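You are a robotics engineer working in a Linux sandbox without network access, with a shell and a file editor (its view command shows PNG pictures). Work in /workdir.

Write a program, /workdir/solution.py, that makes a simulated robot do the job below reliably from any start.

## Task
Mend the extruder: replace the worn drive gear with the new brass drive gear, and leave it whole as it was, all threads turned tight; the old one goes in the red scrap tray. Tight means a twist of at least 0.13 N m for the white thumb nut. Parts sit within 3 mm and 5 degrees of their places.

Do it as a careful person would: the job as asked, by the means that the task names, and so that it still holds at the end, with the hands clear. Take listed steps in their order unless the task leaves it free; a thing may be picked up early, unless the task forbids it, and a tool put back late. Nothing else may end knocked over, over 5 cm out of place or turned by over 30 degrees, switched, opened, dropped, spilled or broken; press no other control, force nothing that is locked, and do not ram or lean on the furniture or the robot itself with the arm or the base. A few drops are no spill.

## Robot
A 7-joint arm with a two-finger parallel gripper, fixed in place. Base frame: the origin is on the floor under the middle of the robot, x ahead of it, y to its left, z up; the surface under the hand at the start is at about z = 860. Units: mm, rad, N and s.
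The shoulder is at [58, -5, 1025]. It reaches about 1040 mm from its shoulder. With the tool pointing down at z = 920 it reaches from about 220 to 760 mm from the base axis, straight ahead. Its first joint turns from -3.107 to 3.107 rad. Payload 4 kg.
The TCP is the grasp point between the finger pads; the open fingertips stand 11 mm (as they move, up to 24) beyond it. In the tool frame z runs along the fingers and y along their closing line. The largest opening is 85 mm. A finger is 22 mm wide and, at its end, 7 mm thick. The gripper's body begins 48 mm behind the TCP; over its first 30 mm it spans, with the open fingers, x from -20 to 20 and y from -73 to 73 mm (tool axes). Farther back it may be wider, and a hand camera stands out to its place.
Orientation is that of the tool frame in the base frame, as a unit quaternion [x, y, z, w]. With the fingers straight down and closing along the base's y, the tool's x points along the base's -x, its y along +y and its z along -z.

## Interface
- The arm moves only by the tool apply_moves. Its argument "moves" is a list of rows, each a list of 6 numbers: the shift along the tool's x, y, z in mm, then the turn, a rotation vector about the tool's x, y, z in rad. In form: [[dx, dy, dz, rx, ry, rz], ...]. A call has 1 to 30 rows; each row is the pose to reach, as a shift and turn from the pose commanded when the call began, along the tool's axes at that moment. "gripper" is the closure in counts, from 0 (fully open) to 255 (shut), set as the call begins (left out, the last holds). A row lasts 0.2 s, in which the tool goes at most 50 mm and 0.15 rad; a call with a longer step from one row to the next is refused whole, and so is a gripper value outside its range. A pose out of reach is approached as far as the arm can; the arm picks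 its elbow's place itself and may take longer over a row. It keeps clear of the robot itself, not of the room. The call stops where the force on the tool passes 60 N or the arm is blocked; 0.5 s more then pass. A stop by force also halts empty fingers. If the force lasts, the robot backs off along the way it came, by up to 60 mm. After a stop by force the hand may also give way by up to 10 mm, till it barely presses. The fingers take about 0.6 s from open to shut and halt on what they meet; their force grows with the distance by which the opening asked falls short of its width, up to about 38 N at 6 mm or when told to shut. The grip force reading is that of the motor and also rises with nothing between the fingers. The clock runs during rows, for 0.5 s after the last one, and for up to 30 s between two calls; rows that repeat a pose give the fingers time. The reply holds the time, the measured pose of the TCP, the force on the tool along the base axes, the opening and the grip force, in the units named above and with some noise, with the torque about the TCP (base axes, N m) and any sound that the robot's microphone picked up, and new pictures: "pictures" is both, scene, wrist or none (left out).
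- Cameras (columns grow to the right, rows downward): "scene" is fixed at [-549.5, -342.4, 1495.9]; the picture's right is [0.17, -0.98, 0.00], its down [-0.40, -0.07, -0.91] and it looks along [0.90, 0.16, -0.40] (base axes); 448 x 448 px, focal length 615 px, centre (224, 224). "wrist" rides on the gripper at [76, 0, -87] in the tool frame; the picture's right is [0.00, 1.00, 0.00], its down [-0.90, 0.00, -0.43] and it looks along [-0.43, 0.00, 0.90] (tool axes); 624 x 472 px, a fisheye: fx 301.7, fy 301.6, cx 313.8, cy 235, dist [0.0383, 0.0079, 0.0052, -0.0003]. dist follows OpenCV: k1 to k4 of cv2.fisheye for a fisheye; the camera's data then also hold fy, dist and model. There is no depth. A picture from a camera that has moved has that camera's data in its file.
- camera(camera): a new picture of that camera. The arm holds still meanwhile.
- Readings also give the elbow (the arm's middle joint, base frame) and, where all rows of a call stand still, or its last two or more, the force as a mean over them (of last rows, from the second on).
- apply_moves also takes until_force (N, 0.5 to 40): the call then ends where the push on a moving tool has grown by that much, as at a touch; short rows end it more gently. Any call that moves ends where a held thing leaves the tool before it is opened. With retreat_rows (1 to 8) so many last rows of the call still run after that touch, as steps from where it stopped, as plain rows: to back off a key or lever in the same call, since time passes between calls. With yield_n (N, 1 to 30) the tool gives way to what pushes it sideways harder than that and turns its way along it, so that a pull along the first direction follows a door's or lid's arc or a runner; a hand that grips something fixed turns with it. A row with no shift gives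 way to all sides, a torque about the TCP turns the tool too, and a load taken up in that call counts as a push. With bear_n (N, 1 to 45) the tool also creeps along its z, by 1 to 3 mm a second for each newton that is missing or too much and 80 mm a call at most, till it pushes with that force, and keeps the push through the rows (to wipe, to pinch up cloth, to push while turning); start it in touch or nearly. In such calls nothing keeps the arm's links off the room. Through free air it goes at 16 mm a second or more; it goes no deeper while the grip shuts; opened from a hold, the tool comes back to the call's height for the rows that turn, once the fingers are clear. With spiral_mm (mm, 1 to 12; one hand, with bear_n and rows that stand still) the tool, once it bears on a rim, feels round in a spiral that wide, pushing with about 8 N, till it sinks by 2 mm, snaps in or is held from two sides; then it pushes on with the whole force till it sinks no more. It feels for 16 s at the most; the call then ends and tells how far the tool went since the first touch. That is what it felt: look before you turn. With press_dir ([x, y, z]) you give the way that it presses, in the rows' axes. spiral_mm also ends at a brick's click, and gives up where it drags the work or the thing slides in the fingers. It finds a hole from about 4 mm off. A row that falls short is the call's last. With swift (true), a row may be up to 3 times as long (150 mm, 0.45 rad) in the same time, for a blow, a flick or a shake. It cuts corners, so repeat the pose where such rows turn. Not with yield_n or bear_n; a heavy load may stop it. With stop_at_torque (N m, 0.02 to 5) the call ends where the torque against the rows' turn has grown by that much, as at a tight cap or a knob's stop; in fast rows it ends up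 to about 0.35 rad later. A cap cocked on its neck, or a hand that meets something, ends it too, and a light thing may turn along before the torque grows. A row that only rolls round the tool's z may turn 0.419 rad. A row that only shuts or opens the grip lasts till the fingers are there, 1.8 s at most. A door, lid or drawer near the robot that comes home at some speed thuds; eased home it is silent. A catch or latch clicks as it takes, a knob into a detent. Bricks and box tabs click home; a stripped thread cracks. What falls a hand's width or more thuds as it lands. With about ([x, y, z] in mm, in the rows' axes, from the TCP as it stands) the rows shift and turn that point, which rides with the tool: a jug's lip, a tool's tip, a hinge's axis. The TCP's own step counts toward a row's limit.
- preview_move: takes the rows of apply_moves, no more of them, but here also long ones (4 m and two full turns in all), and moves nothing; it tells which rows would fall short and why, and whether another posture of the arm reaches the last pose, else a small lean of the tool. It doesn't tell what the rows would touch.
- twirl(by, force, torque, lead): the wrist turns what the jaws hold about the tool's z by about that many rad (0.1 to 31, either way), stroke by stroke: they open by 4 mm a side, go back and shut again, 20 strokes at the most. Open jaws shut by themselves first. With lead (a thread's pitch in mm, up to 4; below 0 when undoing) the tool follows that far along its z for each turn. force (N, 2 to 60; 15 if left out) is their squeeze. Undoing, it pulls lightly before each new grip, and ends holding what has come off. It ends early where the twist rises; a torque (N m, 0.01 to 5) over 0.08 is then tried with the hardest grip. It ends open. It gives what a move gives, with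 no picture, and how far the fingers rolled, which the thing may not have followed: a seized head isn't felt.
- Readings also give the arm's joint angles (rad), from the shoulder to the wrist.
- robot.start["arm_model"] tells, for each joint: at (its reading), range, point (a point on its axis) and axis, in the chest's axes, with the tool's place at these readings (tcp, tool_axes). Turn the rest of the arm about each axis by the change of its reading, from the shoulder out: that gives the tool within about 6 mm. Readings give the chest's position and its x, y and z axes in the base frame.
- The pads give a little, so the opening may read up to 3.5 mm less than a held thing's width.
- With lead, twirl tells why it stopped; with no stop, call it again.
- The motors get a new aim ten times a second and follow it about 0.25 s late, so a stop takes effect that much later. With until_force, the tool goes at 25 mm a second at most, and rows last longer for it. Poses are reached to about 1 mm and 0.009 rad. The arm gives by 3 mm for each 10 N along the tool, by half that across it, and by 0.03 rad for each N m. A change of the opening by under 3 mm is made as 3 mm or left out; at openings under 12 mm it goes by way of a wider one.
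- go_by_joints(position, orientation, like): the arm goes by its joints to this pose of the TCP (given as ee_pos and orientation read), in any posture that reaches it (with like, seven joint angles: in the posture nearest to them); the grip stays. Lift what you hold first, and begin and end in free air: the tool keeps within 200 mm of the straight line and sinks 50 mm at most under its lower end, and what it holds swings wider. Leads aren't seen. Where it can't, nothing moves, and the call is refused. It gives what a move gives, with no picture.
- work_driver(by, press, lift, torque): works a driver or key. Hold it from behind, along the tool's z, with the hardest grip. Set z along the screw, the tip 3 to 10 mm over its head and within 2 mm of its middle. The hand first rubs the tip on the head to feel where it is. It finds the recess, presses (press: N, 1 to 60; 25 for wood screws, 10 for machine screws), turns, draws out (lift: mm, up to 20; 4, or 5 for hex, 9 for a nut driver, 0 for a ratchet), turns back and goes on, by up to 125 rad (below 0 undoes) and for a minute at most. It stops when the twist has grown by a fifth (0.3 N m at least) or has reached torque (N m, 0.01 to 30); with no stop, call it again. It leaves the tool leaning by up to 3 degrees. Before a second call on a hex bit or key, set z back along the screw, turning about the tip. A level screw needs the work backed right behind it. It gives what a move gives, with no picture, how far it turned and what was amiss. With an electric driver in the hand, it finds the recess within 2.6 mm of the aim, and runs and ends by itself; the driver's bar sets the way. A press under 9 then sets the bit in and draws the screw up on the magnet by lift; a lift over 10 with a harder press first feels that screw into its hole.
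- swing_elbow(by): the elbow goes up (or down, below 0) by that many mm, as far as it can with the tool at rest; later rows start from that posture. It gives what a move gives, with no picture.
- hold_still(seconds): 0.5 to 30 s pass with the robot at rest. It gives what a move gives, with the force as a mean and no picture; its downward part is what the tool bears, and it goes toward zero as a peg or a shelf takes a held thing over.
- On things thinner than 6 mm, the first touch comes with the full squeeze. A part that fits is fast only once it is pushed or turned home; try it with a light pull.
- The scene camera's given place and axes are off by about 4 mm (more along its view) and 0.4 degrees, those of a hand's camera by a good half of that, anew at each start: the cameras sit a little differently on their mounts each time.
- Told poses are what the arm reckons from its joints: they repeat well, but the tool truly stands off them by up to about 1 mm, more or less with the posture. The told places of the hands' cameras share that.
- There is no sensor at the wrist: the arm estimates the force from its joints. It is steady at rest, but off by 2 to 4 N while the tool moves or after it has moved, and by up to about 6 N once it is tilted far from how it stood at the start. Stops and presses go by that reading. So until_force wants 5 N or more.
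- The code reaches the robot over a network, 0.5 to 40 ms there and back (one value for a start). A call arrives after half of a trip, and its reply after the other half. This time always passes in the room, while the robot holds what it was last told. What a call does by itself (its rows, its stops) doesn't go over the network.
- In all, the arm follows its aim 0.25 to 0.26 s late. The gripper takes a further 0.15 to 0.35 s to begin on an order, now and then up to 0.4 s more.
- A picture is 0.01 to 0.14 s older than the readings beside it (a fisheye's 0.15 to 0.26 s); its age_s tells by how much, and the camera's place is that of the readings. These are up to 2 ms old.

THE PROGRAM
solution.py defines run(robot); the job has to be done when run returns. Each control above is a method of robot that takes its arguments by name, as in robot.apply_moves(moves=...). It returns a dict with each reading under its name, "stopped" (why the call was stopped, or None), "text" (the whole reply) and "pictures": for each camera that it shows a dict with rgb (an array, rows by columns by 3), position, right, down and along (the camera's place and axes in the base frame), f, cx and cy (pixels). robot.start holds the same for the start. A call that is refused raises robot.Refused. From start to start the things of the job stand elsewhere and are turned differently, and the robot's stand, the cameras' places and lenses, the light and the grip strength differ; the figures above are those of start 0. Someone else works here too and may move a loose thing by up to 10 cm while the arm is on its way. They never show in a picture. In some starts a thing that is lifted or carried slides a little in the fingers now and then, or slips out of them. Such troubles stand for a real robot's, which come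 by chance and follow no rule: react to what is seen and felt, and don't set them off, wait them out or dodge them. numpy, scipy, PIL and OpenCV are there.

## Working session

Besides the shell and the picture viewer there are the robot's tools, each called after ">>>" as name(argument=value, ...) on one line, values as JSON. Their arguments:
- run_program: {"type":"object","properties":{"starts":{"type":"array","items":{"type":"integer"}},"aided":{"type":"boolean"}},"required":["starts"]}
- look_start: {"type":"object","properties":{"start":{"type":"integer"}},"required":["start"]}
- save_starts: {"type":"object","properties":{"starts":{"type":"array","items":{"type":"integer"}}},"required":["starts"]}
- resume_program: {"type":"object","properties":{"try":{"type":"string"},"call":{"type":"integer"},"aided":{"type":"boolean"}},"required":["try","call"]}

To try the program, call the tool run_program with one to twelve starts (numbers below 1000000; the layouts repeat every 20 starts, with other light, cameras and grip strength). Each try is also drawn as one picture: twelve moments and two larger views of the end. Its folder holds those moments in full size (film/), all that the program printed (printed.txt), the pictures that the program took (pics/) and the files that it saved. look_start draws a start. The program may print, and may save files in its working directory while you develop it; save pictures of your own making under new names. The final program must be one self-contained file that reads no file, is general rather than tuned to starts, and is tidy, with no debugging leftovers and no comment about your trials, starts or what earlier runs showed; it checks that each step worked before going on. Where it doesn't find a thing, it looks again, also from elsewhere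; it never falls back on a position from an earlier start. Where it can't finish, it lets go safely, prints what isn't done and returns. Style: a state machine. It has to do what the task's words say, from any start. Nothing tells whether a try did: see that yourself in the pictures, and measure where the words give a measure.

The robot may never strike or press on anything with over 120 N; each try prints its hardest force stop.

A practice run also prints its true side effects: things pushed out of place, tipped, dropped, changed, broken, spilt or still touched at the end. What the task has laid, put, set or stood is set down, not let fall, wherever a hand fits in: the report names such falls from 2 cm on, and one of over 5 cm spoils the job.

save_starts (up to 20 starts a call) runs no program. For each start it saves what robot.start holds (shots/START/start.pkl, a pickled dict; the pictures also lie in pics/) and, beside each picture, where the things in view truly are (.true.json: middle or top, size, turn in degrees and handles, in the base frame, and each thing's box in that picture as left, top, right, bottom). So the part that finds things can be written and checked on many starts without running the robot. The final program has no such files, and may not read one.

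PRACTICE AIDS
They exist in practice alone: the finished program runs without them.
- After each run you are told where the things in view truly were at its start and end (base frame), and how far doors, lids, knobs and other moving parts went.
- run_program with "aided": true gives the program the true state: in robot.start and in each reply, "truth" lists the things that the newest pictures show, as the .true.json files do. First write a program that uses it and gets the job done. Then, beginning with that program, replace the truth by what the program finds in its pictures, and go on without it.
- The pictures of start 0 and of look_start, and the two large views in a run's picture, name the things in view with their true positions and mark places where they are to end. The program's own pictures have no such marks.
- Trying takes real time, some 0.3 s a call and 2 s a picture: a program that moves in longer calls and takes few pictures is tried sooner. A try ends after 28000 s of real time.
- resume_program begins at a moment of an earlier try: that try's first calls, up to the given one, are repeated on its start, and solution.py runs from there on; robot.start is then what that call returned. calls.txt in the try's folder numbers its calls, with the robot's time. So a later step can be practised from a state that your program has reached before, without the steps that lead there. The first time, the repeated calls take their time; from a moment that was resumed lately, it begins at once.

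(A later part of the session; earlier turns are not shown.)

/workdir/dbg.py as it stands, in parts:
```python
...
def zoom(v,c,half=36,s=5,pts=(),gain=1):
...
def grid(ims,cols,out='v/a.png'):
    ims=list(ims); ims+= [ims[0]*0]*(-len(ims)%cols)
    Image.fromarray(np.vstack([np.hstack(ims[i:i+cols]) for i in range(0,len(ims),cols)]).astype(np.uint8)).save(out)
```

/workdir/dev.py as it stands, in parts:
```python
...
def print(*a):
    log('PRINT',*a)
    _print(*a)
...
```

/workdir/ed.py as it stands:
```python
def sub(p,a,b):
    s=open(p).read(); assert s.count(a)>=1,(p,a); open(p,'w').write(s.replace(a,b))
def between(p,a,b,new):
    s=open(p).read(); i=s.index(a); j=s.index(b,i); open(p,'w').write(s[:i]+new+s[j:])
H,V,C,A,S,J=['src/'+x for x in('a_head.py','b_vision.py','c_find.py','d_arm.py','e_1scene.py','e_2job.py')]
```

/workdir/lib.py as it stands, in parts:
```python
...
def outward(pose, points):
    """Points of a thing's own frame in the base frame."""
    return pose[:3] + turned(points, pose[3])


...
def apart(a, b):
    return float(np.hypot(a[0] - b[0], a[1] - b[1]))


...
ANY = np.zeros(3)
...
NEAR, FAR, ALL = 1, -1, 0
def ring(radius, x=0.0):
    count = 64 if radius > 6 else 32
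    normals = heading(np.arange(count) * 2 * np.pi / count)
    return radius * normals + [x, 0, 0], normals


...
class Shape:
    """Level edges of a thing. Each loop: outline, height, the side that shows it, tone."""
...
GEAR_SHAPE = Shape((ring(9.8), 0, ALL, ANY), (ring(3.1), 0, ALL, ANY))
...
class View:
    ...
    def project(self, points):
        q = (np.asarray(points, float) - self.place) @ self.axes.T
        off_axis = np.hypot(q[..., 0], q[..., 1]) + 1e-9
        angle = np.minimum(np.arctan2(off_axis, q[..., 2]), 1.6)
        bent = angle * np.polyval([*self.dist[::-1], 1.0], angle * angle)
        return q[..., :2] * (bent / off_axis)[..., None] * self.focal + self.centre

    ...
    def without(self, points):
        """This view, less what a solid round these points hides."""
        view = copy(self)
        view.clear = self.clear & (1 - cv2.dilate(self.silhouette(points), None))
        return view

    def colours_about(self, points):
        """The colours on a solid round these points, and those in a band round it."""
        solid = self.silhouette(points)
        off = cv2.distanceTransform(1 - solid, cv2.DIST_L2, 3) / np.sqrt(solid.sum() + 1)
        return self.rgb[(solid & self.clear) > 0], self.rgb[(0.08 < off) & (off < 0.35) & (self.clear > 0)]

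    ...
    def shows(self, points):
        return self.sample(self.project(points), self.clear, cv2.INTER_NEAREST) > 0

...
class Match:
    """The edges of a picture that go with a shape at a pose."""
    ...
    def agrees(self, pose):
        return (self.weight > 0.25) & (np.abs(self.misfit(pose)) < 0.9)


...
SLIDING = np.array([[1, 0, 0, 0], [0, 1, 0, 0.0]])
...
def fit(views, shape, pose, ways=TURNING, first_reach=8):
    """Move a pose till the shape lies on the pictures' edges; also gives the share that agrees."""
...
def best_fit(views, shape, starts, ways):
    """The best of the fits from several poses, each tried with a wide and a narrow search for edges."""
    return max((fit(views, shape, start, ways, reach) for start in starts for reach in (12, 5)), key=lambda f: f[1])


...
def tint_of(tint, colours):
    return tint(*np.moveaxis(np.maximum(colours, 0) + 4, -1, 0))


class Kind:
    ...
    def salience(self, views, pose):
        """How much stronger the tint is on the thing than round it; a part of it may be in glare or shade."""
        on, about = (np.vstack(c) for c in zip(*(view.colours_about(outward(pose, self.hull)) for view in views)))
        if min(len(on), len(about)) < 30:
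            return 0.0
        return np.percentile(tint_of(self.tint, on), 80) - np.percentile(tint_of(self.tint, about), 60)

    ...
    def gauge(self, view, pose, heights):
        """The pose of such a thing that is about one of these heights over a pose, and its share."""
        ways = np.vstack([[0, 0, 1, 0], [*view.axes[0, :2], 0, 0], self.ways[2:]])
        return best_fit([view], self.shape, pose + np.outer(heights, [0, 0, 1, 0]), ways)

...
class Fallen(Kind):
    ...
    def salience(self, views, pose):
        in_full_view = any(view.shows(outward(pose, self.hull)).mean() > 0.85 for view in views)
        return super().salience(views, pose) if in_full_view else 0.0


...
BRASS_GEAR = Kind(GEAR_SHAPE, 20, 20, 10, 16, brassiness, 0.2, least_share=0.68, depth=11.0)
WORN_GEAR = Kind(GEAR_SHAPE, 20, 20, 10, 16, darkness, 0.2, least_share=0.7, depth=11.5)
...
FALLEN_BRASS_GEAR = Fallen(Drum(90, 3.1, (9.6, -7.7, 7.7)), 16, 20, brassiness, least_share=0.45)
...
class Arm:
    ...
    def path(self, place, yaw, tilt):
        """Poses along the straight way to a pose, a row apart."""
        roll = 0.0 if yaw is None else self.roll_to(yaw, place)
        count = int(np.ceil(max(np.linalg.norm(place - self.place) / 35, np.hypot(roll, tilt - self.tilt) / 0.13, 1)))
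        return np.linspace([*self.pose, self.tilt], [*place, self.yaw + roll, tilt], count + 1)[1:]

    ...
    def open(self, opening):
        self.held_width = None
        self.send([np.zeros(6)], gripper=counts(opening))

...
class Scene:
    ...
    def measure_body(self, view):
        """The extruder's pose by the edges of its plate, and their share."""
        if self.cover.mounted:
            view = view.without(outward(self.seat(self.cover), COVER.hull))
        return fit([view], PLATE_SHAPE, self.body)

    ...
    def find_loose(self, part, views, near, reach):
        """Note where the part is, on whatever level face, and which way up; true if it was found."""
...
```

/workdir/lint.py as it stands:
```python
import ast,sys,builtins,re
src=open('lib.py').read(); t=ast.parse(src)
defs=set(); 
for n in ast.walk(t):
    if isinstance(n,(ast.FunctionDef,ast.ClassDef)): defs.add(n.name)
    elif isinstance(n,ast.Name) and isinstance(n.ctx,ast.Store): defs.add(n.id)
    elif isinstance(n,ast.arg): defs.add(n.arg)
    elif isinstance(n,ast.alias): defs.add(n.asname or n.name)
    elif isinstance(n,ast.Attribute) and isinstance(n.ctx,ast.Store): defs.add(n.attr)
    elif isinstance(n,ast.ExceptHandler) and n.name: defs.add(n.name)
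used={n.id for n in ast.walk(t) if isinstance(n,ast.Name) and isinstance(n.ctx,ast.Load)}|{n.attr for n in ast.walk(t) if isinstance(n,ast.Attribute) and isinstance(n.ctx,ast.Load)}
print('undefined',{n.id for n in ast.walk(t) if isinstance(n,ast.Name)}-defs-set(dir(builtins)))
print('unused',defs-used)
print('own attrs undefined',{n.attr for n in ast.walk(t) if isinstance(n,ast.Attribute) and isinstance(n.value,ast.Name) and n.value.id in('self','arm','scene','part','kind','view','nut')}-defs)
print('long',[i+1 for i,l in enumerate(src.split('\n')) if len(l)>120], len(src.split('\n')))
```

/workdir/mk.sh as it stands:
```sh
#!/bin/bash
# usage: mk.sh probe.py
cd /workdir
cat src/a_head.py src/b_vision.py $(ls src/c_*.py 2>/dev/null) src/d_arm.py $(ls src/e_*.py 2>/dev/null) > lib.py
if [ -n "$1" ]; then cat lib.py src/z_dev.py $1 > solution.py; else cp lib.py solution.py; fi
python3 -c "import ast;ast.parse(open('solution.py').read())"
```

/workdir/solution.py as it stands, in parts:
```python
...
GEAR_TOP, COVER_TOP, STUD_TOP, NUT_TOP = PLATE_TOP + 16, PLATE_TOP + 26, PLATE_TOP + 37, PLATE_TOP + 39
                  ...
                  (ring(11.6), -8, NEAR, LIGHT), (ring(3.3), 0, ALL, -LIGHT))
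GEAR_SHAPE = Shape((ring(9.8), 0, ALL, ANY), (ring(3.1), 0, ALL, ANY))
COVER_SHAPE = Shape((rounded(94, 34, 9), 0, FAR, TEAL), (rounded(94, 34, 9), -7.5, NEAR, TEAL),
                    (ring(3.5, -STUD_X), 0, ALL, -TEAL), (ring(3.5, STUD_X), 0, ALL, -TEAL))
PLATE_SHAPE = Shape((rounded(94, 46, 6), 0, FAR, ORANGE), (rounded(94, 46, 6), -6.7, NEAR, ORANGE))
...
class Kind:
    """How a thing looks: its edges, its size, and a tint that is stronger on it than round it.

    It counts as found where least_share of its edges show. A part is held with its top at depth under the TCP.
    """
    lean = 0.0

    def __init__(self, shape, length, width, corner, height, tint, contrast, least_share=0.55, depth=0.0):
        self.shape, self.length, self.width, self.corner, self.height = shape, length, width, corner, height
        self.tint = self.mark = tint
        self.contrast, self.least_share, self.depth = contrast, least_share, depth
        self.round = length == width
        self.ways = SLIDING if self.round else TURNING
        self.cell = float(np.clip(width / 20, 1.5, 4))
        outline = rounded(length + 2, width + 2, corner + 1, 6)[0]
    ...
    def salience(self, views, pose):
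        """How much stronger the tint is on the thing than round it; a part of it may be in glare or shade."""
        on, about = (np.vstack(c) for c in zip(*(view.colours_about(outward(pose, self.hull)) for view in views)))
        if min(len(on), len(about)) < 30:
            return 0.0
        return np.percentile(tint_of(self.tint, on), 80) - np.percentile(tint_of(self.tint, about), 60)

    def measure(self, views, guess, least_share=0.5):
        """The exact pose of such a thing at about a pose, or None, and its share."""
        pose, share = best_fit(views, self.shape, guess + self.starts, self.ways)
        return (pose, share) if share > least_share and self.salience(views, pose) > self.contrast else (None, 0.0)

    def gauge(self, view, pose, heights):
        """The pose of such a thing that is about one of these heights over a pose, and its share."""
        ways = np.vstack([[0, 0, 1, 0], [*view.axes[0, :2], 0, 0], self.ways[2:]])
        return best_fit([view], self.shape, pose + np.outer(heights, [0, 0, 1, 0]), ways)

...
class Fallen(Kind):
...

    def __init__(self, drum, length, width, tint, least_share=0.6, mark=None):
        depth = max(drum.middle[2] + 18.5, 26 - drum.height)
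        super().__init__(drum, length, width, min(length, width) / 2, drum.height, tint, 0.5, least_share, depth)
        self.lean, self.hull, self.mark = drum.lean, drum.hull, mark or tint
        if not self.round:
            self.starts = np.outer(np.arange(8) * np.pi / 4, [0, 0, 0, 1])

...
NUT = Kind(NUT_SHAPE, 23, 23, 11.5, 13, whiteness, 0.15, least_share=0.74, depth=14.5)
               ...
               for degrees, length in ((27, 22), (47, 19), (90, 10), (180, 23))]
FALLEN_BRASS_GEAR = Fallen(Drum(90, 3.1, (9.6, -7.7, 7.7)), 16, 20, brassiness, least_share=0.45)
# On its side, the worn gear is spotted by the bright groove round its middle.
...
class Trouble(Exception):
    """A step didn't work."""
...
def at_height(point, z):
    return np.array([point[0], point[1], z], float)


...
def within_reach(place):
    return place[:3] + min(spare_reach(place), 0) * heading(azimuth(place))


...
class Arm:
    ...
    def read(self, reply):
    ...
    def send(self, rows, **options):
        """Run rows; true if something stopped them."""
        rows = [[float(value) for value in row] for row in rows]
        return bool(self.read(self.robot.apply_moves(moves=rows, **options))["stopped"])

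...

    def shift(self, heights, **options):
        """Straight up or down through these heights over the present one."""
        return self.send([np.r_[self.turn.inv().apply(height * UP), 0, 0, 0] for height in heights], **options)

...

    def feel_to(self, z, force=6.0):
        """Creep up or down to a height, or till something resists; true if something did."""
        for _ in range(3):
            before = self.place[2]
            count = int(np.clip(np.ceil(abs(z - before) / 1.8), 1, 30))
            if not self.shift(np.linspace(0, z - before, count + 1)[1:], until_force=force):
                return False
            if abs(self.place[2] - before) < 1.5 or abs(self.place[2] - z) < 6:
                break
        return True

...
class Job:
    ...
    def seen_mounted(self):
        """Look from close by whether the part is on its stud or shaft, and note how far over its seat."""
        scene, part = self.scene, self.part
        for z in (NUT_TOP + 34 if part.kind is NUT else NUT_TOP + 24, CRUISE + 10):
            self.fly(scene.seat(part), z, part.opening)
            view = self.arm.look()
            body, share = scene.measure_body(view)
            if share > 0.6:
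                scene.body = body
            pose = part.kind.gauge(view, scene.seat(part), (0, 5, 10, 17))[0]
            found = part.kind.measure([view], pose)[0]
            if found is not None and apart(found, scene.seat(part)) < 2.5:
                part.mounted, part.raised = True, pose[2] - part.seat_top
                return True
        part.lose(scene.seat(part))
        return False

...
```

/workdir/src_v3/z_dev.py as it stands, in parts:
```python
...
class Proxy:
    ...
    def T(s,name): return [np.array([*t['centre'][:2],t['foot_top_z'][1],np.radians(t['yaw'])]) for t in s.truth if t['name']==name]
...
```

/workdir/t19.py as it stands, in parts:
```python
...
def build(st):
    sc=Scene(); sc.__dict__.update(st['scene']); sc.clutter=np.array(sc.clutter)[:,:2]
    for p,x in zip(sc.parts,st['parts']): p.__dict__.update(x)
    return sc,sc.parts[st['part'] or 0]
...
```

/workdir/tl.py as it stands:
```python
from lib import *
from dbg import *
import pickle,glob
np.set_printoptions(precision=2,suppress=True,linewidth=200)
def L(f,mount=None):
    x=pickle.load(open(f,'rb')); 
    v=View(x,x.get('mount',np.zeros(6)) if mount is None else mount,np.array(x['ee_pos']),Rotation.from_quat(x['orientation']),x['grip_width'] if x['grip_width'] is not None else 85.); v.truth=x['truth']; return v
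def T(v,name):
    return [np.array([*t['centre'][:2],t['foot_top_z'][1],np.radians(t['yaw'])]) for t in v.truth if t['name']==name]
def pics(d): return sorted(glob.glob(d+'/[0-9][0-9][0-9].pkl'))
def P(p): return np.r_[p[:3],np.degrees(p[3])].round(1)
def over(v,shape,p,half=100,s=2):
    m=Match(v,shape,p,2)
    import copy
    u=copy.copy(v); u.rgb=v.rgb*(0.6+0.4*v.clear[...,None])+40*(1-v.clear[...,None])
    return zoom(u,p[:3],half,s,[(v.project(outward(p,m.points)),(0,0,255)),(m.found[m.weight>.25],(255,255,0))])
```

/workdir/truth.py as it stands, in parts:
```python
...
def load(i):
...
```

```bash
cd /workdir && cat > t36.py <<'E'
# seat checks: edges' share and salience with the part there / not there
from t19 import *
from collections import defaultdict
def work(d):
    out=[]
    states=sorted((int(f.split('_')[-1][:-4]),f) for f in glob.glob(d+'/state_*'))
    for f in pics(d):
        n=int(os.path.basename(f)[:-4]); st=[g for k,g in states if k<n and k>0]
        if not st: continue
        st=pickle.load(open(st[-1],'rb'))
        if st['part'] is None or st['scene']['tray'] is None: continue
        x=pickle.load(open(f,'rb'))
        if not x['truth'] or not 980<x['ee_pos'][2]<1020 or x['grip_width']<32: continue
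        sc,_=build(st)
        if apart(x['ee_pos'],sc.body)>45 or (35.<x['grip_width']<35.5): continue
        v=L(f)
        names=[(t['name'],t) for t in v.truth if 'centre' in t]
        cov=[t for nme,t in names if 'cover' in nme and t['foot_top_z'][0]>935 and apart(t['centre'],sc.body)<6]
        if any(t['foot_top_z'][1]>965 for nme,t in names if any(k in nme for k in('nut','cover','gear'))): continue
        sc.cover.mounted=bool(cov)
        body,share=sc.measure_body(v)
        if share<0.6: continue
        sc.body=body
        for part,key in zip(sc.parts,('nut','nut','cover','worn','brass')):
            if key in('worn','brass') and (cov or part.seat_x==0): continue
            seat=sc.seat(part)
            if apart(seat,v.tcp)>(25 if key!='nut' else 20): continue
            there=[t for nme,t in names if (key in nme or key in('worn','brass') and 'gear' in nme) and apart(t['centre'],seat)<4 and t['foot_top_z'][0]>920]
            if there and key not in there[0]['name']: continue
            k=part.kind
            pose=k.gauge(v,seat,(0,5,10,17))[0]
            q,s=best_fit([v],k.shape,pose+k.starts,k.ways)
            out.append((key,bool(there),f,s,k.salience([v],q),apart(q,seat),q[2]-seat[2]))
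    return out
if __name__=='__main__':
    with Pool(2) as p: R=sum(p.map(work,sys.argv[1:],1),[])
    pickle.dump(R,open('t36.pkl','wb'))
    G=defaultdict(list)
    for r in R: G[r[:2]].append(r)
    q=lambda x:np.nanpercentile(x,[0,5,50,95,100]).round(2)
    for k in sorted(G): print(k,len(G[k]),'share',q([r[3] for r in G[k]]),'sal',q([r[4] for r in G[k]]),'off',q([r[5] for r in G[k]]))
    for r in R:
        if not r[1] and r[3]>0.55 and r[5]<2.5: print(r)
E
./mk.sh; time python3 t36.py runs/02[12]_* runs/01[3-9]_* runs/020_* 2>&1 | tail -40
```

```text
('brass', True) 36 share [0.48 0.61 0.75 0.91 0.92] sal [-0.2  -0.18  0.84  1.    1.  ] off [0.   0.03 0.31 0.79 4.32]
('cover', False) 77 share [0.1  0.1  0.16 0.26 0.26] sal [0. 0. 0. 0. 0.] off [ 0.03  0.4   3.44  6.91 11.09]
('cover', True) 206 share [0.5  0.56 0.64 0.86 0.9 ] sal [0.41 0.48 1.   1.   1.  ] off [0.01 0.06 0.28 0.9  1.14]
('nut', False) 93 share [0.11 0.14 0.22 0.34 0.45] sal [-0.51 -0.35  0.04  0.2   0.52] off [ 0.05  0.34  6.95 10.95 12.81]
('nut', True) 206 share [0.62 0.82 0.93 0.98 0.99] sal [0.3  0.44 0.58 1.17 1.53] off [0.   0.02 0.08 0.22 0.27]
('worn', True) 6 share [0.5  0.51 0.56 0.6  0.61] sal [0.83 0.84 1.12 1.34 1.36] off [0.11 0.12 0.28 0.92 1.11]
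real	1m13.763s
user	2m20.505s
sys	0m1.955s
```

```bash
cd /workdir && cat > t37.py <<'E'
from t19 import *
R=pickle.load(open('t36.pkl','rb'))
B=sorted([r for r in R if r[0]=='brass'],key=lambda r:r[3])
for r in B: print(r[2][5:],np.round(r[3:],2))
ims=[]
for r in B[:10]:
    v=L(r[2]); p=T(v,'brass drive gear')[0]
    q,s=best_fit([v],GEAR_SHAPE,p+BRASS_GEAR.starts,SLIDING)
    m=Match(v,GEAR_SHAPE,q,1.5); ok=m.agrees(q); px=v.project(outward(q,m.points))
    ims.append(zoom(v,p[:3],40,4,[(px[ok],(0,255,0)),(px[~ok],(255,0,255))]))
grid(ims,5)
E
python3 t37.py
```

```text
016_start20/153.pkl [ 0.48  0.43  4.32 23.76]
022_start68/169.pkl [ 0.56  1.    0.48 -0.08]
022_start66/156.pkl [0.62 1.   0.21 0.91]
021_start59/162.pkl [ 0.65  1.    0.34 -0.73]
020_start54/444.pkl [0.65 0.73 0.33 0.88]
022_start67/191.pkl [ 0.66  1.    0.55 -0.14]
016_start23/242.pkl [ 0.66  1.    0.79 -0.87]
018_start48/244.pkl [0.66 0.93 0.4  0.45]
021_start63/151.pkl [ 0.68  0.84  0.31 -0.14]
021_start57/156.pkl [0.69 1.   0.69 0.25]
016_start26/236.pkl [0.69 1.   0.79 0.  ]
016_start35/189.pkl [ 0.69  0.92  0.31 -0.22]
021_start61/158.pkl [ 0.71  0.84  0.33 -0.07]
021_start62/181.pkl [ 0.71  0.68  0.14 -0.43]
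020_start51/457.pkl [0.73 1.   0.54 0.26]
016_start1/212.pkl [ 0.74  0.72  0.23 -0.03]
016_start4/151.pkl [0.74 0.85 0.44 0.28]
021_start60/158.pkl [ 0.75  1.    0.28 -0.55]
015_start4/149.pkl [0.75 0.89 0.34 0.07]
020_start53/438.pkl [ 0.75  0.91  0.3  -0.61]
018_start44/239.pkl [0.77 0.59 0.1  0.13]
021_start58/153.pkl [ 0.78  1.    0.54 -0.8 ]
021_start55/158.pkl [ 0.79  1.    0.45 -0.28]
021_start56/150.pkl [ 0.81  0.89  0.15 -0.1 ]
021_start64/154.pkl [ 0.81  0.83  0.11 -0.68]
022_start67/291.pkl [ 0.82  0.9   0.4  -0.46]
022_start67/170.pkl [ 0.83 -0.19  0.28  0.38]
022_start65/157.pkl [ 0.84 -0.15  0.05 -0.9 ]
022_start65/175.pkl [ 0.86 -0.17  0.   -1.  ]
022_start67/188.pkl [ 0.86 -0.18  0.22  0.21]
018_start45/247.pkl [0.86 0.37 0.25 0.3 ]
022_start67/185.pkl [ 0.89 -0.14  0.31  0.39]
022_start67/167.pkl [ 0.9  -0.2   0.3   0.27]
022_start65/154.pkl [ 0.91 -0.09  0.04 -0.23]
022_start65/172.pkl [ 0.92 -0.09  0.01 -0.06]
018_start45/244.pkl [ 0.92 -0.04  0.19  0.37]
```

View /workdir/v/a.png

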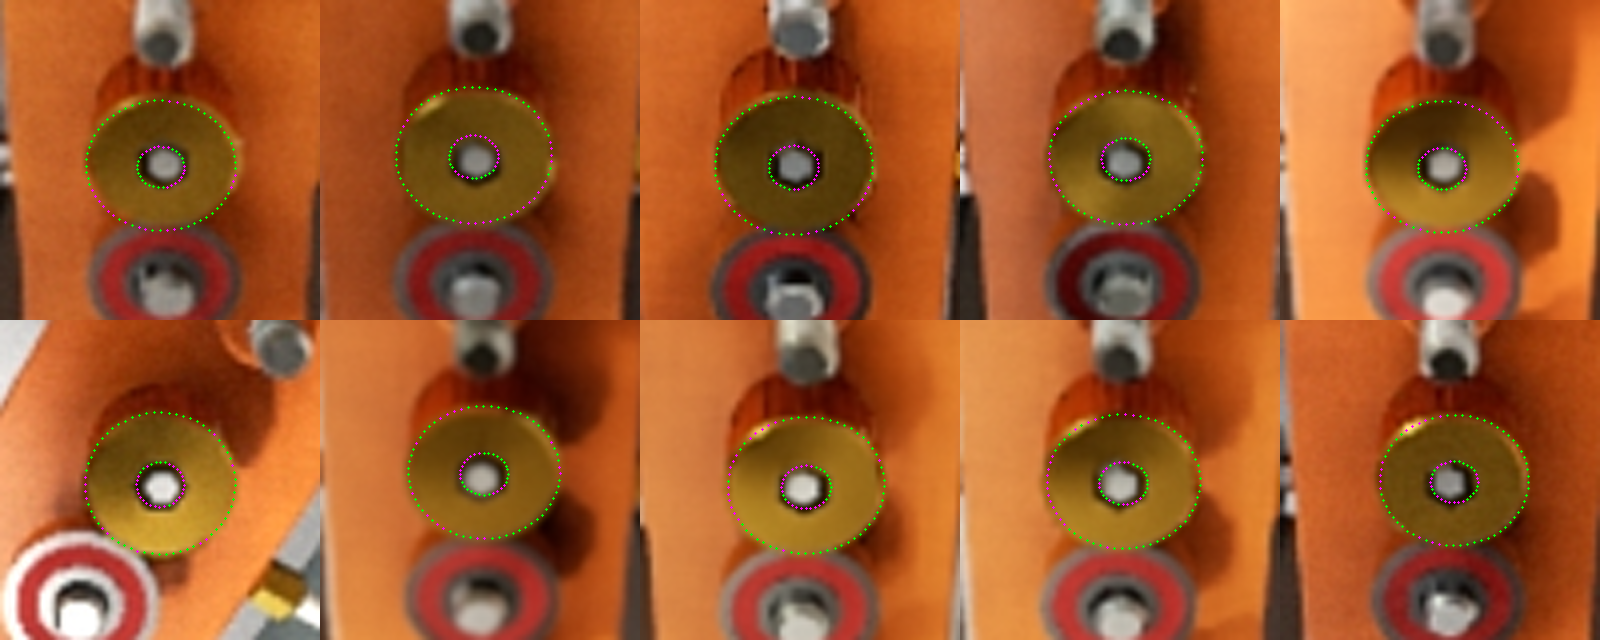

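```bash
cd /workdir && cat > t38.py <<'E'
# all fallen-brass candidates (true and ghosts)
from t19 import *
def work(d):
    out=[]
    states=sorted((int(f.split('_')[-1][:-4]),f) for f in glob.glob(d+'/state_*'))
    for f in pics(d):
        n=int(os.path.basename(f)[:-4]); st=[g for k,g in states if k<n and k>0]
        if not st: continue
        st=pickle.load(open(st[-1],'rb'))
        if st['part'] is None or st['scene']['tray'] is None or st['state'] not in('SEARCH','PICK_UP'): continue
        x=pickle.load(open(f,'rb'))
        if not x['truth'] or x['grip_width']<28: continue
        v=L(f); sc,_=build(st); part=sc.brass
        t=[t for t in v.truth if 'brass drive' in t['name']]
        t=t[0] if t else None
        fallen=t is not None and 60<t.get('tilt',0)<120 and t['foot_top_z'][0]<880
        if not fallen and st['part']!=4 and n%3: continue
        part.kinds=[FALLEN_BRASS_GEAR]; part.mounted=False
        close=v.tcp[2]<990
        if sc.find_loose(part,[v],np.r_[v.tcp[:2]+[2,1],880,sc.board[3]],30 if close else 160):
            p=part.pose; s=fit([v],part.kind.shape,p,first_reach=1.5)[1]
            near=t is not None and apart(p,t['centre'])<10
            out.append((f,'true' if near and fallen else 'upright' if near else 'ghost',close,p,s,part.kind.salience([v],p)))
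        elif fallen and v.shows(np.array([t['centre']],float))[0] and apart(t['centre'],v.tcp)<(40 if close else 150):
            out.append((f,'miss',close,np.r_[t['centre'][:2],888.2,0],0,0))
    return out
if __name__=='__main__':
    with Pool(2) as p: R=sum(p.map(work,sys.argv[1:],1),[])
    pickle.dump(R,open('t38.pkl','wb'))
    q=lambda x:np.nanpercentile(x,[0,5,25,50,75,95,100]).round(2)
    for lab in('true','ghost','upright','miss'):
        for c in (0,1):
            G=[r for r in R if r[1]==lab and r[2]==c]
            if G: print(lab,'close' if c else 'far',len(G),q([r[4] for r in G]),q([r[5] for r in G]))
E
time python3 t38.py runs/02[012]_* runs/01[3-9]_* 2>&1 | tail -40
```

```text
true far 43 [0.52 0.56 0.65 0.72 0.78 0.88 0.93] [1. 1. 1. 1. 1. 1. 1.]
true close 8 [0.61 0.62 0.63 0.78 0.86 0.86 0.86] [1. 1. 1. 1. 1. 1. 1.]
ghost far 82 [0.43 0.45 0.53 0.61 0.7  0.76 0.81] [0.52 0.58 0.73 0.83 0.94 1.   1.  ]
ghost close 15 [0.43 0.44 0.47 0.52 0.67 0.75 0.75] [0.62 0.63 0.76 0.79 0.97 1.   1.  ]
upright far 57 [0.46 0.5  0.52 0.53 0.57 0.68 0.69] [1. 1. 1. 1. 1. 1. 1.]
upright close 66 [0.44 0.46 0.49 0.52 0.56 0.6  0.62] [0.51 0.74 1.   1.   1.   1.   1.  ]
real	6m13.792s
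user	12m17.150s
sys	0m2.157s
```

```bash
cd /workdir && cat > t39.py <<'E'
from t19 import *
R=pickle.load(open('t38.pkl','rb'))
k=FALLEN_BRASS_GEAR
F=[]
for r in R:
    v=L(r[0]); on,ab=v.colours_about(outward(r[3],k.hull)); a,b=tint_of(brassiness,on),tint_of(brassiness,ab)
    F.append([a.mean(),b.mean(),np.percentile(a,30),np.percentile(b,85),a.mean()-b.mean(),np.percentile(a,50)-np.percentile(b,85)])
F=np.array(F)
for lab in('true','ghost'):
    m=np.array([r[1]==lab for r in R])
    print(lab); print(np.percentile(F[m],[0,5,25,50,75,95,100],axis=0).T)
rng=np.random.default_rng(0)
Tt=[r for r in R if r[1]=='true']; G=[r for r in R if r[1]=='ghost']
ims=[zoom(L(r[0]),r[3][:3]-[0,0,9],40,2) for r in [Tt[i] for i in rng.permutation(len(Tt))[:10]]+[G[i] for i in rng.permutation(len(G))[:30]]]
grid(ims,10)
E
python3 t39.py
```

```text
true
[[0.76 0.83 0.88 0.9  0.93 0.95 0.96]
 [0.   0.   0.   0.   0.   0.   0.02]
 [0.66 0.83 0.96 1.   1.   1.   1.  ]
 [0.   0.   0.   0.   0.   0.   0.  ]
 [0.76 0.82 0.88 0.9  0.93 0.95 0.96]
 [1.   1.   1.   1.   1.   1.   1.  ]]
ghost
[[ 0.2   0.26  0.35  0.44  0.48  0.61  0.71]
 [ 0.    0.05  0.08  0.09  0.11  0.19  0.27]
 [ 0.    0.    0.    0.    0.    0.54  0.69]
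 [ 0.    0.    0.    0.    0.27  0.69  0.83]
 [-0.01  0.18  0.27  0.34  0.38  0.46  0.52]
 [-0.83 -0.15  0.06  0.3   0.47  0.62  0.66]]
```

View /workdir/v/a.png

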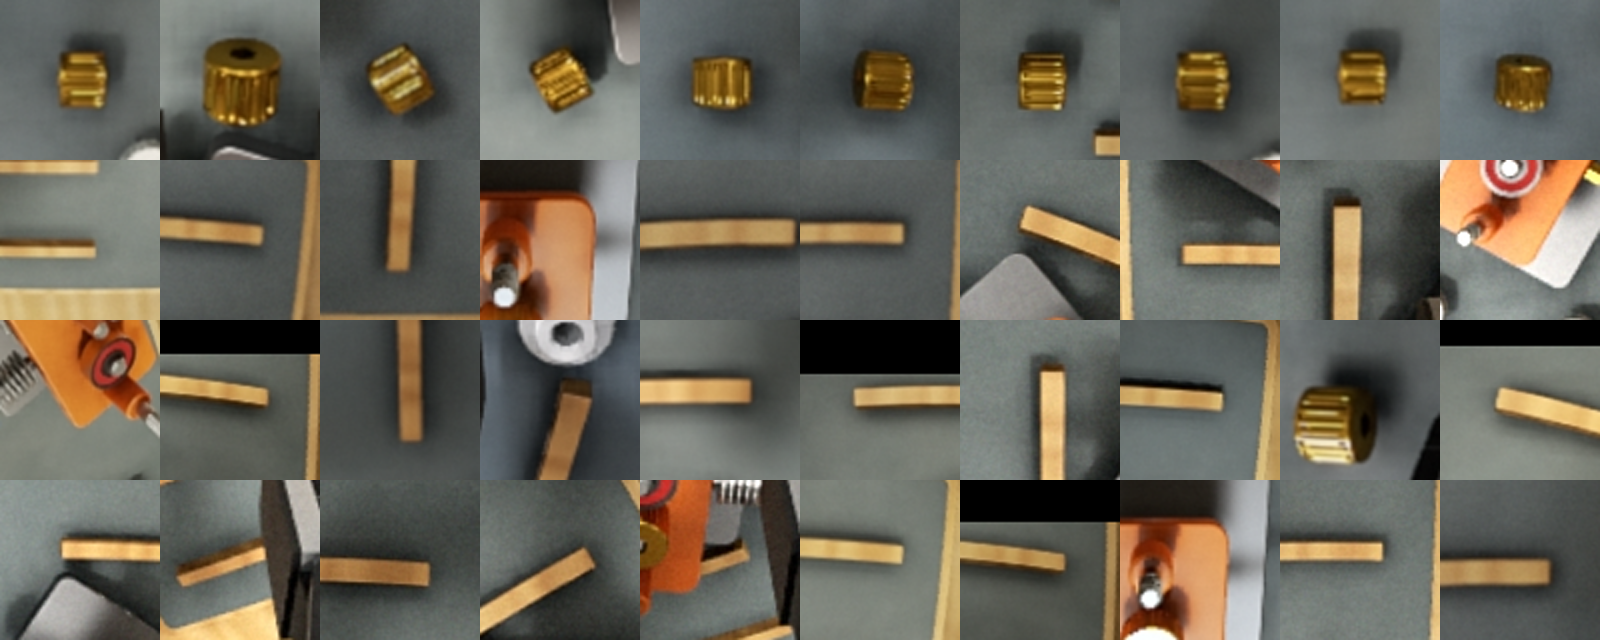

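```bash
cd /workdir && cp -r src src_v4 && cat > e9.py <<'E'
from ed import *
sub(C,'''    It counts as found where least_share of its edges show. A part is held with its top at depth under the TCP.
    """
    lean = 0.0
''','''    It counts as found where least_share of its edges show, and the tint on at least tinted per cent of it;
    the rest may be in glare or shade. A part is held with its top at depth under the TCP.
    """
    lean, tinted = 0.0, 20
''')
sub(C,'''"""How much stronger the tint is on the thing than round it; a part of it may be in glare or shade."""''','''"""How much stronger the tint is on the thing than round it."""''')
sub(C,'np.percentile(tint_of(self.tint, on), 80) -','np.percentile(tint_of(self.tint, on), 100 - self.tinted) -')
sub(C,'least_share=0.6, mark=None):','least_share=0.6, mark=None, tinted=20):')
sub(C,'self.lean, self.hull, self.mark = drum.lean, drum.hull, mark or tint','self.lean, self.hull, self.mark, self.tinted = drum.lean, drum.hull, mark or tint, tinted')
sub(C,'16, 20, brassiness, least_share=0.45)','16, 20, brassiness, least_share=0.45, tinted=65)')
sub(J,'''            pose = part.kind.gauge(view, scene.seat(part), (0, 5, 10, 17))[0]
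            found = part.kind.measure([view], pose)[0]
            if found is not None and apart(found, scene.seat(part)) < 2.5:
''','''            pose, share = part.kind.gauge(view, scene.seat(part), (0, 5, 10, 17))
            # Glare can wash all the tint out of a metal face, but then its edges are sharp.
            found = pose if share > 0.7 else part.kind.measure([view], pose)[0]
            if found is not None and apart(found, scene.seat(part)) < 2.5:
''')
between(A,'    def shift(self, heights','    def feel_to','''    def shift(self, places, **options):
        """Go through these places without turning."""
        return self.send([np.r_[self.turn.inv().apply(place - self.place), 0, 0, 0] for place in places], **options)

    def rise_to(self, z):
        if z > self.place[2] + 1:
            places = np.linspace(self.place, at_height(self.place, z), int((z - self.place[2]) / 25) + 2)
            self.shift([within_reach(place) for place in places[1:]])
        if self.place[2] < z - 5:
            raise Trouble("the arm can't rise here")

''')
sub(A,'if not self.shift(np.linspace(0, z - before, count + 1)[1:], until_force=force):','if not self.shift(np.linspace(self.place, at_height(self.place, z), count + 1)[1:], until_force=force):')
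E
python3 e9.py && ./mk.sh && python3 lint.py && grep -n "shift(" solution.py; time python3 t38.py runs/02[012]_* runs/01[3-9]_* 2>&1 | tail -40
```

```text
undefined set()
unused {'screw_down', 'give_up', 'lift_off', 'inspect', 'turn_up', 'put_on', '_', 'search', 'calibrate', 'scrap', 'pick_up', 'unscrew', 'survey', 'recover', 'choose', 'tighten'}
own attrs undefined set()
long [] 1403
613:    def shift(self, places, **options):
620:            self.shift([within_reach(place) for place in places[1:]])
629:            if not self.shift(np.linspace(self.place, at_height(self.place, z), count + 1)[1:], until_force=force):
true far 45 [0.52 0.55 0.64 0.72 0.78 0.88 0.93] [0.83 0.95 1.   1.   1.   1.   1.  ]
true close 8 [0.61 0.62 0.63 0.78 0.86 0.86 0.86] [0.75 0.8  0.9  0.99 1.   1.   1.  ]
ghost far 20 [0.45 0.46 0.52 0.58 0.67 0.7  0.75] [0.51 0.51 0.55 0.6  0.67 0.73 0.74]
upright far 56 [0.46 0.5  0.52 0.54 0.57 0.68 0.7 ] [0.65 0.95 1.   1.   1.   1.   1.  ]
upright close 42 [0.44 0.44 0.48 0.5  0.54 0.6  0.61] [0.63 0.68 0.81 0.96 1.   1.   1.  ]
real	4m37.609s
user	9m7.975s
sys	0m1.599s
```

```bash
cd /workdir && cat > t40.py <<'E'
from t19 import *
def work(d):
    out=[]
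    states=sorted((int(f.split('_')[-1][:-4]),f) for f in glob.glob(d+'/state_*'))
    for f in pics(d):
        n=int(os.path.basename(f)[:-4]); st=[g for k,g in states if k<n and k>0]
        if not st: continue
        st=pickle.load(open(st[-1],'rb'))
        if st['part'] is None or st['scene']['tray'] is None: continue
        sc,_=build(st)
        if sc.cover.mounted or sc.worn.mounted or sc.brass.mounted or sc.brass.seat_x==0: continue
        x=pickle.load(open(f,'rb'))
        if not x['truth'] or not 975<x['ee_pos'][2]<1020 or apart(x['ee_pos'],sc.seat(sc.brass))>50: continue
        v=L(f)
        if any('gear' in t['name'] and apart(t['centre'],sc.seat(sc.brass))<6 and t['foot_top_z'][0]<941 for t in v.truth): continue
        if x['grip_width']<22: v=v.without(outward(np.r_[v.tcp-[0,0,11],0],BRASS_GEAR.hull))
        body,share=sc.measure_body(v)
        if share<0.6: continue
        sc.body=body; seat=sc.seat(sc.brass)
        vis=v.shows(outward(seat,GEAR_SHAPE.points)).mean()
        if vis<0.8: continue
        pose,s=BRASS_GEAR.gauge(v,seat,(0,5,10,17))
        out.append((f[5:],round(s,2),round(apart(pose,seat),1),round(pose[2]-seat[2],1),[k.measure([v],pose)[1] for k in(BRASS_GEAR,WORN_GEAR)]))
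    return out
if __name__=='__main__':
    with Pool(2) as p: R=sum(p.map(work,sys.argv[1:],1),[])
    print(len(R))
    for r in sorted(R,key=lambda r:-r[1])[:12]: print(r)
    print([r for r in R if any(r[4])])
E
time python3 t40.py runs/02[012]_* runs/01[3-9]_* 2>&1 | tail -40
```

```text
2
('016_start32/288.pkl', 0.4, 0.3, np.float64(0.2), [0.0, 0.5104166666666666])
('016_start32/293.pkl', 0.4, 0.9, np.float64(17.1), [0.0, 0.0])
[('016_start32/288.pkl', 0.4, 0.3, np.float64(0.2), [0.0, 0.5104166666666666])]
real	0m1.736s
user	0m2.069s
sys	0m0.335s
```

```bash
cd /workdir && cat > t41.py <<'E'
from t19 import *
R=pickle.load(open('t36.pkl','rb'))
RIM=Shape((ring(9.8),0,ALL,ANY))
def test(f):
    d=os.path.dirname(f); n=int(os.path.basename(f)[:-4])
    states=sorted((int(g.split('_')[-1][:-4]),g) for g in glob.glob(d+'/state_*'))
    st=pickle.load(open([g for k,g in states if 0<k<n][-1],'rb')); sc,_=build(st); v=L(f); sc.cover.mounted=False
    sc.body=sc.measure_body(v)[0]; seat=sc.seat(sc.brass)
    ways=np.vstack([[0,0,1,0],[*v.axes[0,:2],0,0]])
    p,s=best_fit([v],RIM,seat+np.outer((0,5,10,17),[0,0,1,0]),ways)
    p2,s2=WORN_GEAR.gauge(v,seat,(0,5,10,17))
    print(f[5:],'rim',round(s,2),round(apart(p,seat),1),round(p[2]-seat[2],1),' both',round(s2,2),round(apart(p2,seat),1),round(p2[2]-seat[2],1))
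    m=Match(v,RIM,p,1.5); ok=m.agrees(p); px=v.project(outward(p,m.points))
    return zoom(v,seat[:3],50,4,[(px[ok],(0,255,0)),(px[~ok],(255,0,255))])
ims=[test(f) for f in ['runs/016_start32/288.pkl','runs/016_start32/293.pkl']+[r[2] for r in R if r[0]=='worn']]
grid(ims,4)
for r in R:
    if r[0]=='brass': test(r[2])
E
python3 t41.py
```

```text
016_start32/288.pkl rim 0.34 1.9 9.8  both 0.4 0.3 0.2
016_start32/293.pkl rim 0.39 1.3 12.6  both 0.4 0.9 17.1
021_start62/131.pkl rim 0.84 0.1 0.4  both 0.56 0.1 0.4
020_start50/445.pkl rim 0.78 0.3 0.2  both 0.53 0.3 0.1
020_start51/283.pkl rim 0.78 0.3 0.6  both 0.51 0.3 0.7
020_start53/266.pkl rim 0.77 0.1 -0.0  both 0.5 0.1 -0.1
020_start53/269.pkl rim 0.78 0.1 -0.3  both 0.57 0.1 -0.4
020_start54/230.pkl rim 0.8 0.2 0.2  both 0.56 0.3 0.2
021_start55/158.pkl rim 0.91 0.4 -0.2  both 0.79 0.4 -0.3
021_start56/150.pkl rim 0.89 0.2 -0.1  both 0.81 0.2 -0.1
021_start57/156.pkl rim 0.78 0.7 0.2  both 0.67 0.7 0.3
021_start58/153.pkl rim 0.66 0.6 -0.7  both 0.71 0.7 -0.8
021_start59/162.pkl rim 0.64 0.0 -0.3  both 0.62 0.3 -0.7
021_start60/158.pkl rim 0.75 0.3 -0.6  both 0.74 0.3 -0.5
021_start61/158.pkl rim 0.89 0.3 -0.0  both 0.71 0.3 -0.1
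021_start62/181.pkl rim 0.84 0.1 -0.3  both 0.72 0.1 -0.4
021_start63/151.pkl rim 0.75 0.0 0.4  both 0.66 0.3 -0.1
021_start64/154.pkl rim 0.91 0.1 -0.6  both 0.82 0.1 -0.7
022_start65/154.pkl rim 0.88 0.1 -0.2  both 0.89 0.0 -0.2
022_start65/157.pkl rim 0.89 0.0 -1.0  both 0.85 0.0 -0.9
022_start65/172.pkl rim 0.88 0.0 -0.1  both 0.92 0.0 -0.1
022_start65/175.pkl rim 0.89 0.0 -1.0  both 0.86 0.0 -1.0
022_start66/156.pkl rim 0.77 0.1 0.9  both 0.61 0.1 0.9
022_start67/167.pkl rim 0.89 0.4 0.3  both 0.9 0.3 0.3
022_start67/170.pkl rim 0.88 0.2 0.4  both 0.83 0.3 0.4
022_start67/185.pkl rim 0.91 0.3 0.4  both 0.89 0.3 0.4
022_start67/188.pkl rim 0.88 0.2 0.1  both 0.86 0.2 0.2
022_start67/191.pkl rim 0.73 0.1 0.0  both 0.51 0.1 -0.1
022_start67/291.pkl rim 0.92 0.4 -0.4  both 0.82 0.4 -0.5
022_start68/169.pkl rim 0.69 0.3 -0.0  both 0.54 0.3 -0.1
015_start4/149.pkl rim 0.94 0.3 0.1  both 0.74 0.3 0.1
016_start1/212.pkl rim 0.88 0.2 0.1  both 0.74 0.2 -0.0
016_start20/153.pkl rim 0.62 0.1 0.1  both 0.48 1.1 23.8
016_start23/242.pkl rim 0.69 0.3 0.1  both 0.68 0.9 -0.9
016_start26/236.pkl rim 0.73 0.8 0.0  both 0.72 0.8 0.0
016_start35/189.pkl rim 0.86 0.2 -0.1  both 0.68 0.2 -0.2
016_start4/151.pkl rim 0.95 0.4 0.3  both 0.75 0.4 0.3
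018_start44/239.pkl rim 0.91 0.0 0.1  both 0.71 0.0 0.1
018_start45/244.pkl rim 0.88 0.2 0.4  both 0.92 0.2 0.4
018_start45/247.pkl rim 0.89 0.3 0.3  both 0.9 0.3 0.3
018_start48/244.pkl rim 0.78 0.4 0.5  both 0.65 0.4 0.5
020_start51/457.pkl rim 0.86 0.5 0.2  both 0.72 0.5 0.3
020_start53/438.pkl rim 0.89 0.3 -0.4  both 0.74 0.3 -0.6
020_start54/444.pkl rim 0.78 0.3 0.7  both 0.65 0.3 0.9
```

View /workdir/v/a.png

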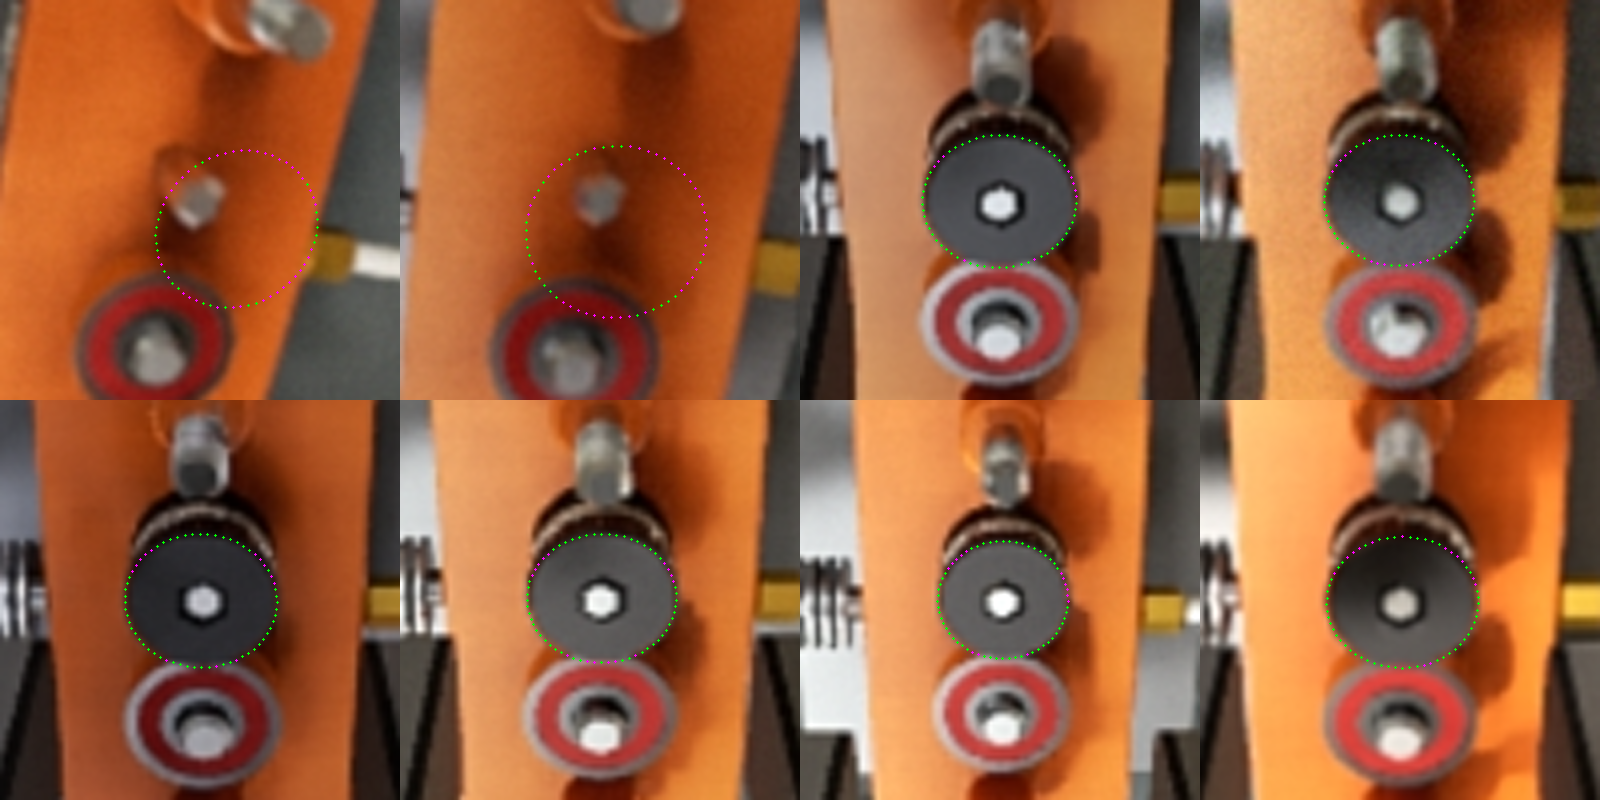

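```bash
cd /workdir && cat > e10.py <<'E'
from ed import *
sub(V,'''GEAR_SHAPE = Shape((ring(9.8), 0, ALL, ANY), (ring(3.1), 0, ALL, ANY))
''','''GEAR_SHAPE = Shape((ring(9.8), 0, ALL, ANY), (ring(3.1), 0, ALL, ANY))
GEAR_RIM = Shape((ring(9.8), 0, ALL, ANY))
''')
sub(C,'''    def gauge(self, view, pose, heights):
''','''    def gauge(self, view, pose, heights, shape=None):
''')
sub(C,'return best_fit([view], self.shape, pose + np.outer(heights','return best_fit([view], shape or self.shape, pose + np.outer(heights')
between(J,'            pose, share = part.kind.gauge(view, scene.seat(part), (0, 5','                part.mounted, part.raised','''            pose, share = part.kind.gauge(view, scene.seat(part), (0, 5, 10, 17), shape)
            if share > 0.5 and apart(pose, scene.seat(part)) < 2.5:
''')
sub(J,'''        scene, part = self.scene, self.part
        for z in (NUT_TOP + 34 if part.kind is NUT''','''        scene, part = self.scene, self.part
        shape = GEAR_RIM if part.kind.shape is GEAR_SHAPE else part.kind.shape
        for z in (NUT_TOP + 34 if part.kind is NUT''')
E
python3 e10.py && ./mk.sh && python3 lint.py && python3 - <<'E'
s=open('/workdir/t36.py').read()
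s=s.replace("""            pose=k.gauge(v,seat,(0,5,10,17))[0]
            q,s=best_fit([v],k.shape,pose+k.starts,k.ways)
""","""            q,s=k.gauge(v,seat,(0,5,10,17),GEAR_RIM if k.shape is GEAR_SHAPE else None)
            if key=='cover' and there and any('nut' in nme and t['foot_top_z'][0]>940 for nme,t in names): continue
""").replace("t36.pkl","t42.pkl").replace("q([r[5] for r in G[k]]))","q([r[5] for r in G[k]]),'dz',q([r[6] for r in G[k]]))").replace("r[3]>0.55","r[3]>0.4")
open('/workdir/t42.py','w').write(s)
E
python3 t42.py runs/02[012]_* runs/01[3-9]_*; sed -n '/def seen_mounted/,/def check_seated/p' solution.py
```

```text
undefined set()
unused {'recover', 'screw_down', 'tighten', 'unscrew', 'calibrate', 'search', 'lift_off', 'turn_up', 'give_up', 'survey', 'scrap', 'inspect', 'put_on', 'pick_up', 'choose', '_'}
own attrs undefined set()
long [] 1403
('brass', True) 36 share [0.62 0.65 0.88 0.93 0.95] sal [-0.19 -0.19  0.87  1.    1.  ] off [0.   0.01 0.25 0.62 0.76] dz [-0.99 -0.77  0.04  0.54  0.93]
('cover', False) 77 share [0.1  0.1  0.16 0.22 0.27] sal [0. 0. 0. 0. 0.] off [0.   0.3  3.29 4.98 7.36] dz [-13.79  -9.23  -6.41  22.37  27.68]
('cover', True) 56 share [0.73 0.77 0.84 0.88 0.89] sal [1. 1. 1. 1. 1.] off [0.   0.02 0.22 0.54 0.62] dz [-0.7  -0.63 -0.2   0.59  0.78]
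('nut', False) 93 share [0.09 0.11 0.19 0.28 0.41] sal [-0.19 -0.09  0.03  0.21  0.55] off [ 0.01  0.06  1.31  8.97 10.85] dz [-14.66  -4.52  -0.57  17.08  20.88]
('nut', True) 206 share [0.61 0.83 0.93 0.98 0.99] sal [0.3  0.44 0.58 1.17 1.53] off [0.   0.   0.07 0.21 0.27] dz [-1.03 -0.62 -0.15  0.26  1.16]
('worn', True) 6 share [0.77 0.77 0.78 0.83 0.84] sal [0.84 0.85 1.11 1.34 1.36] off [0.1  0.1  0.18 0.3  0.3 ] dz [-0.28 -0.21  0.19  0.58  0.62]
('nut', False, 'runs/022_start65/182.pkl', 0.4112903225806452, np.float32(0.07103586), 0.29342793060228345, np.float64(16.256650012800264))
    def seen_mounted(self):
        """Look from close by whether the part is on its stud or shaft, and note how far over its seat."""
        scene, part = self.scene, self.part
        shape = GEAR_RIM if part.kind.shape is GEAR_SHAPE else part.kind.shape
        for z in (NUT_TOP + 34 if part.kind is NUT else NUT_TOP + 24, CRUISE + 10):
            self.fly(scene.seat(part), z, part.opening)
            view = self.arm.look()
            body, share = scene.measure_body(view)
            if share > 0.6:
                scene.body = body
            pose, share = part.kind.gauge(view, scene.seat(part), (0, 5, 10, 17), shape)
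            if share > 0.5 and apart(pose, scene.seat(part)) < 2.5:
                part.mounted, part.raised = True, pose[2] - part.seat_top
                return True
        part.lose(scene.seat(part))
        return False

    def check_seated(self, slack=2.2):
```

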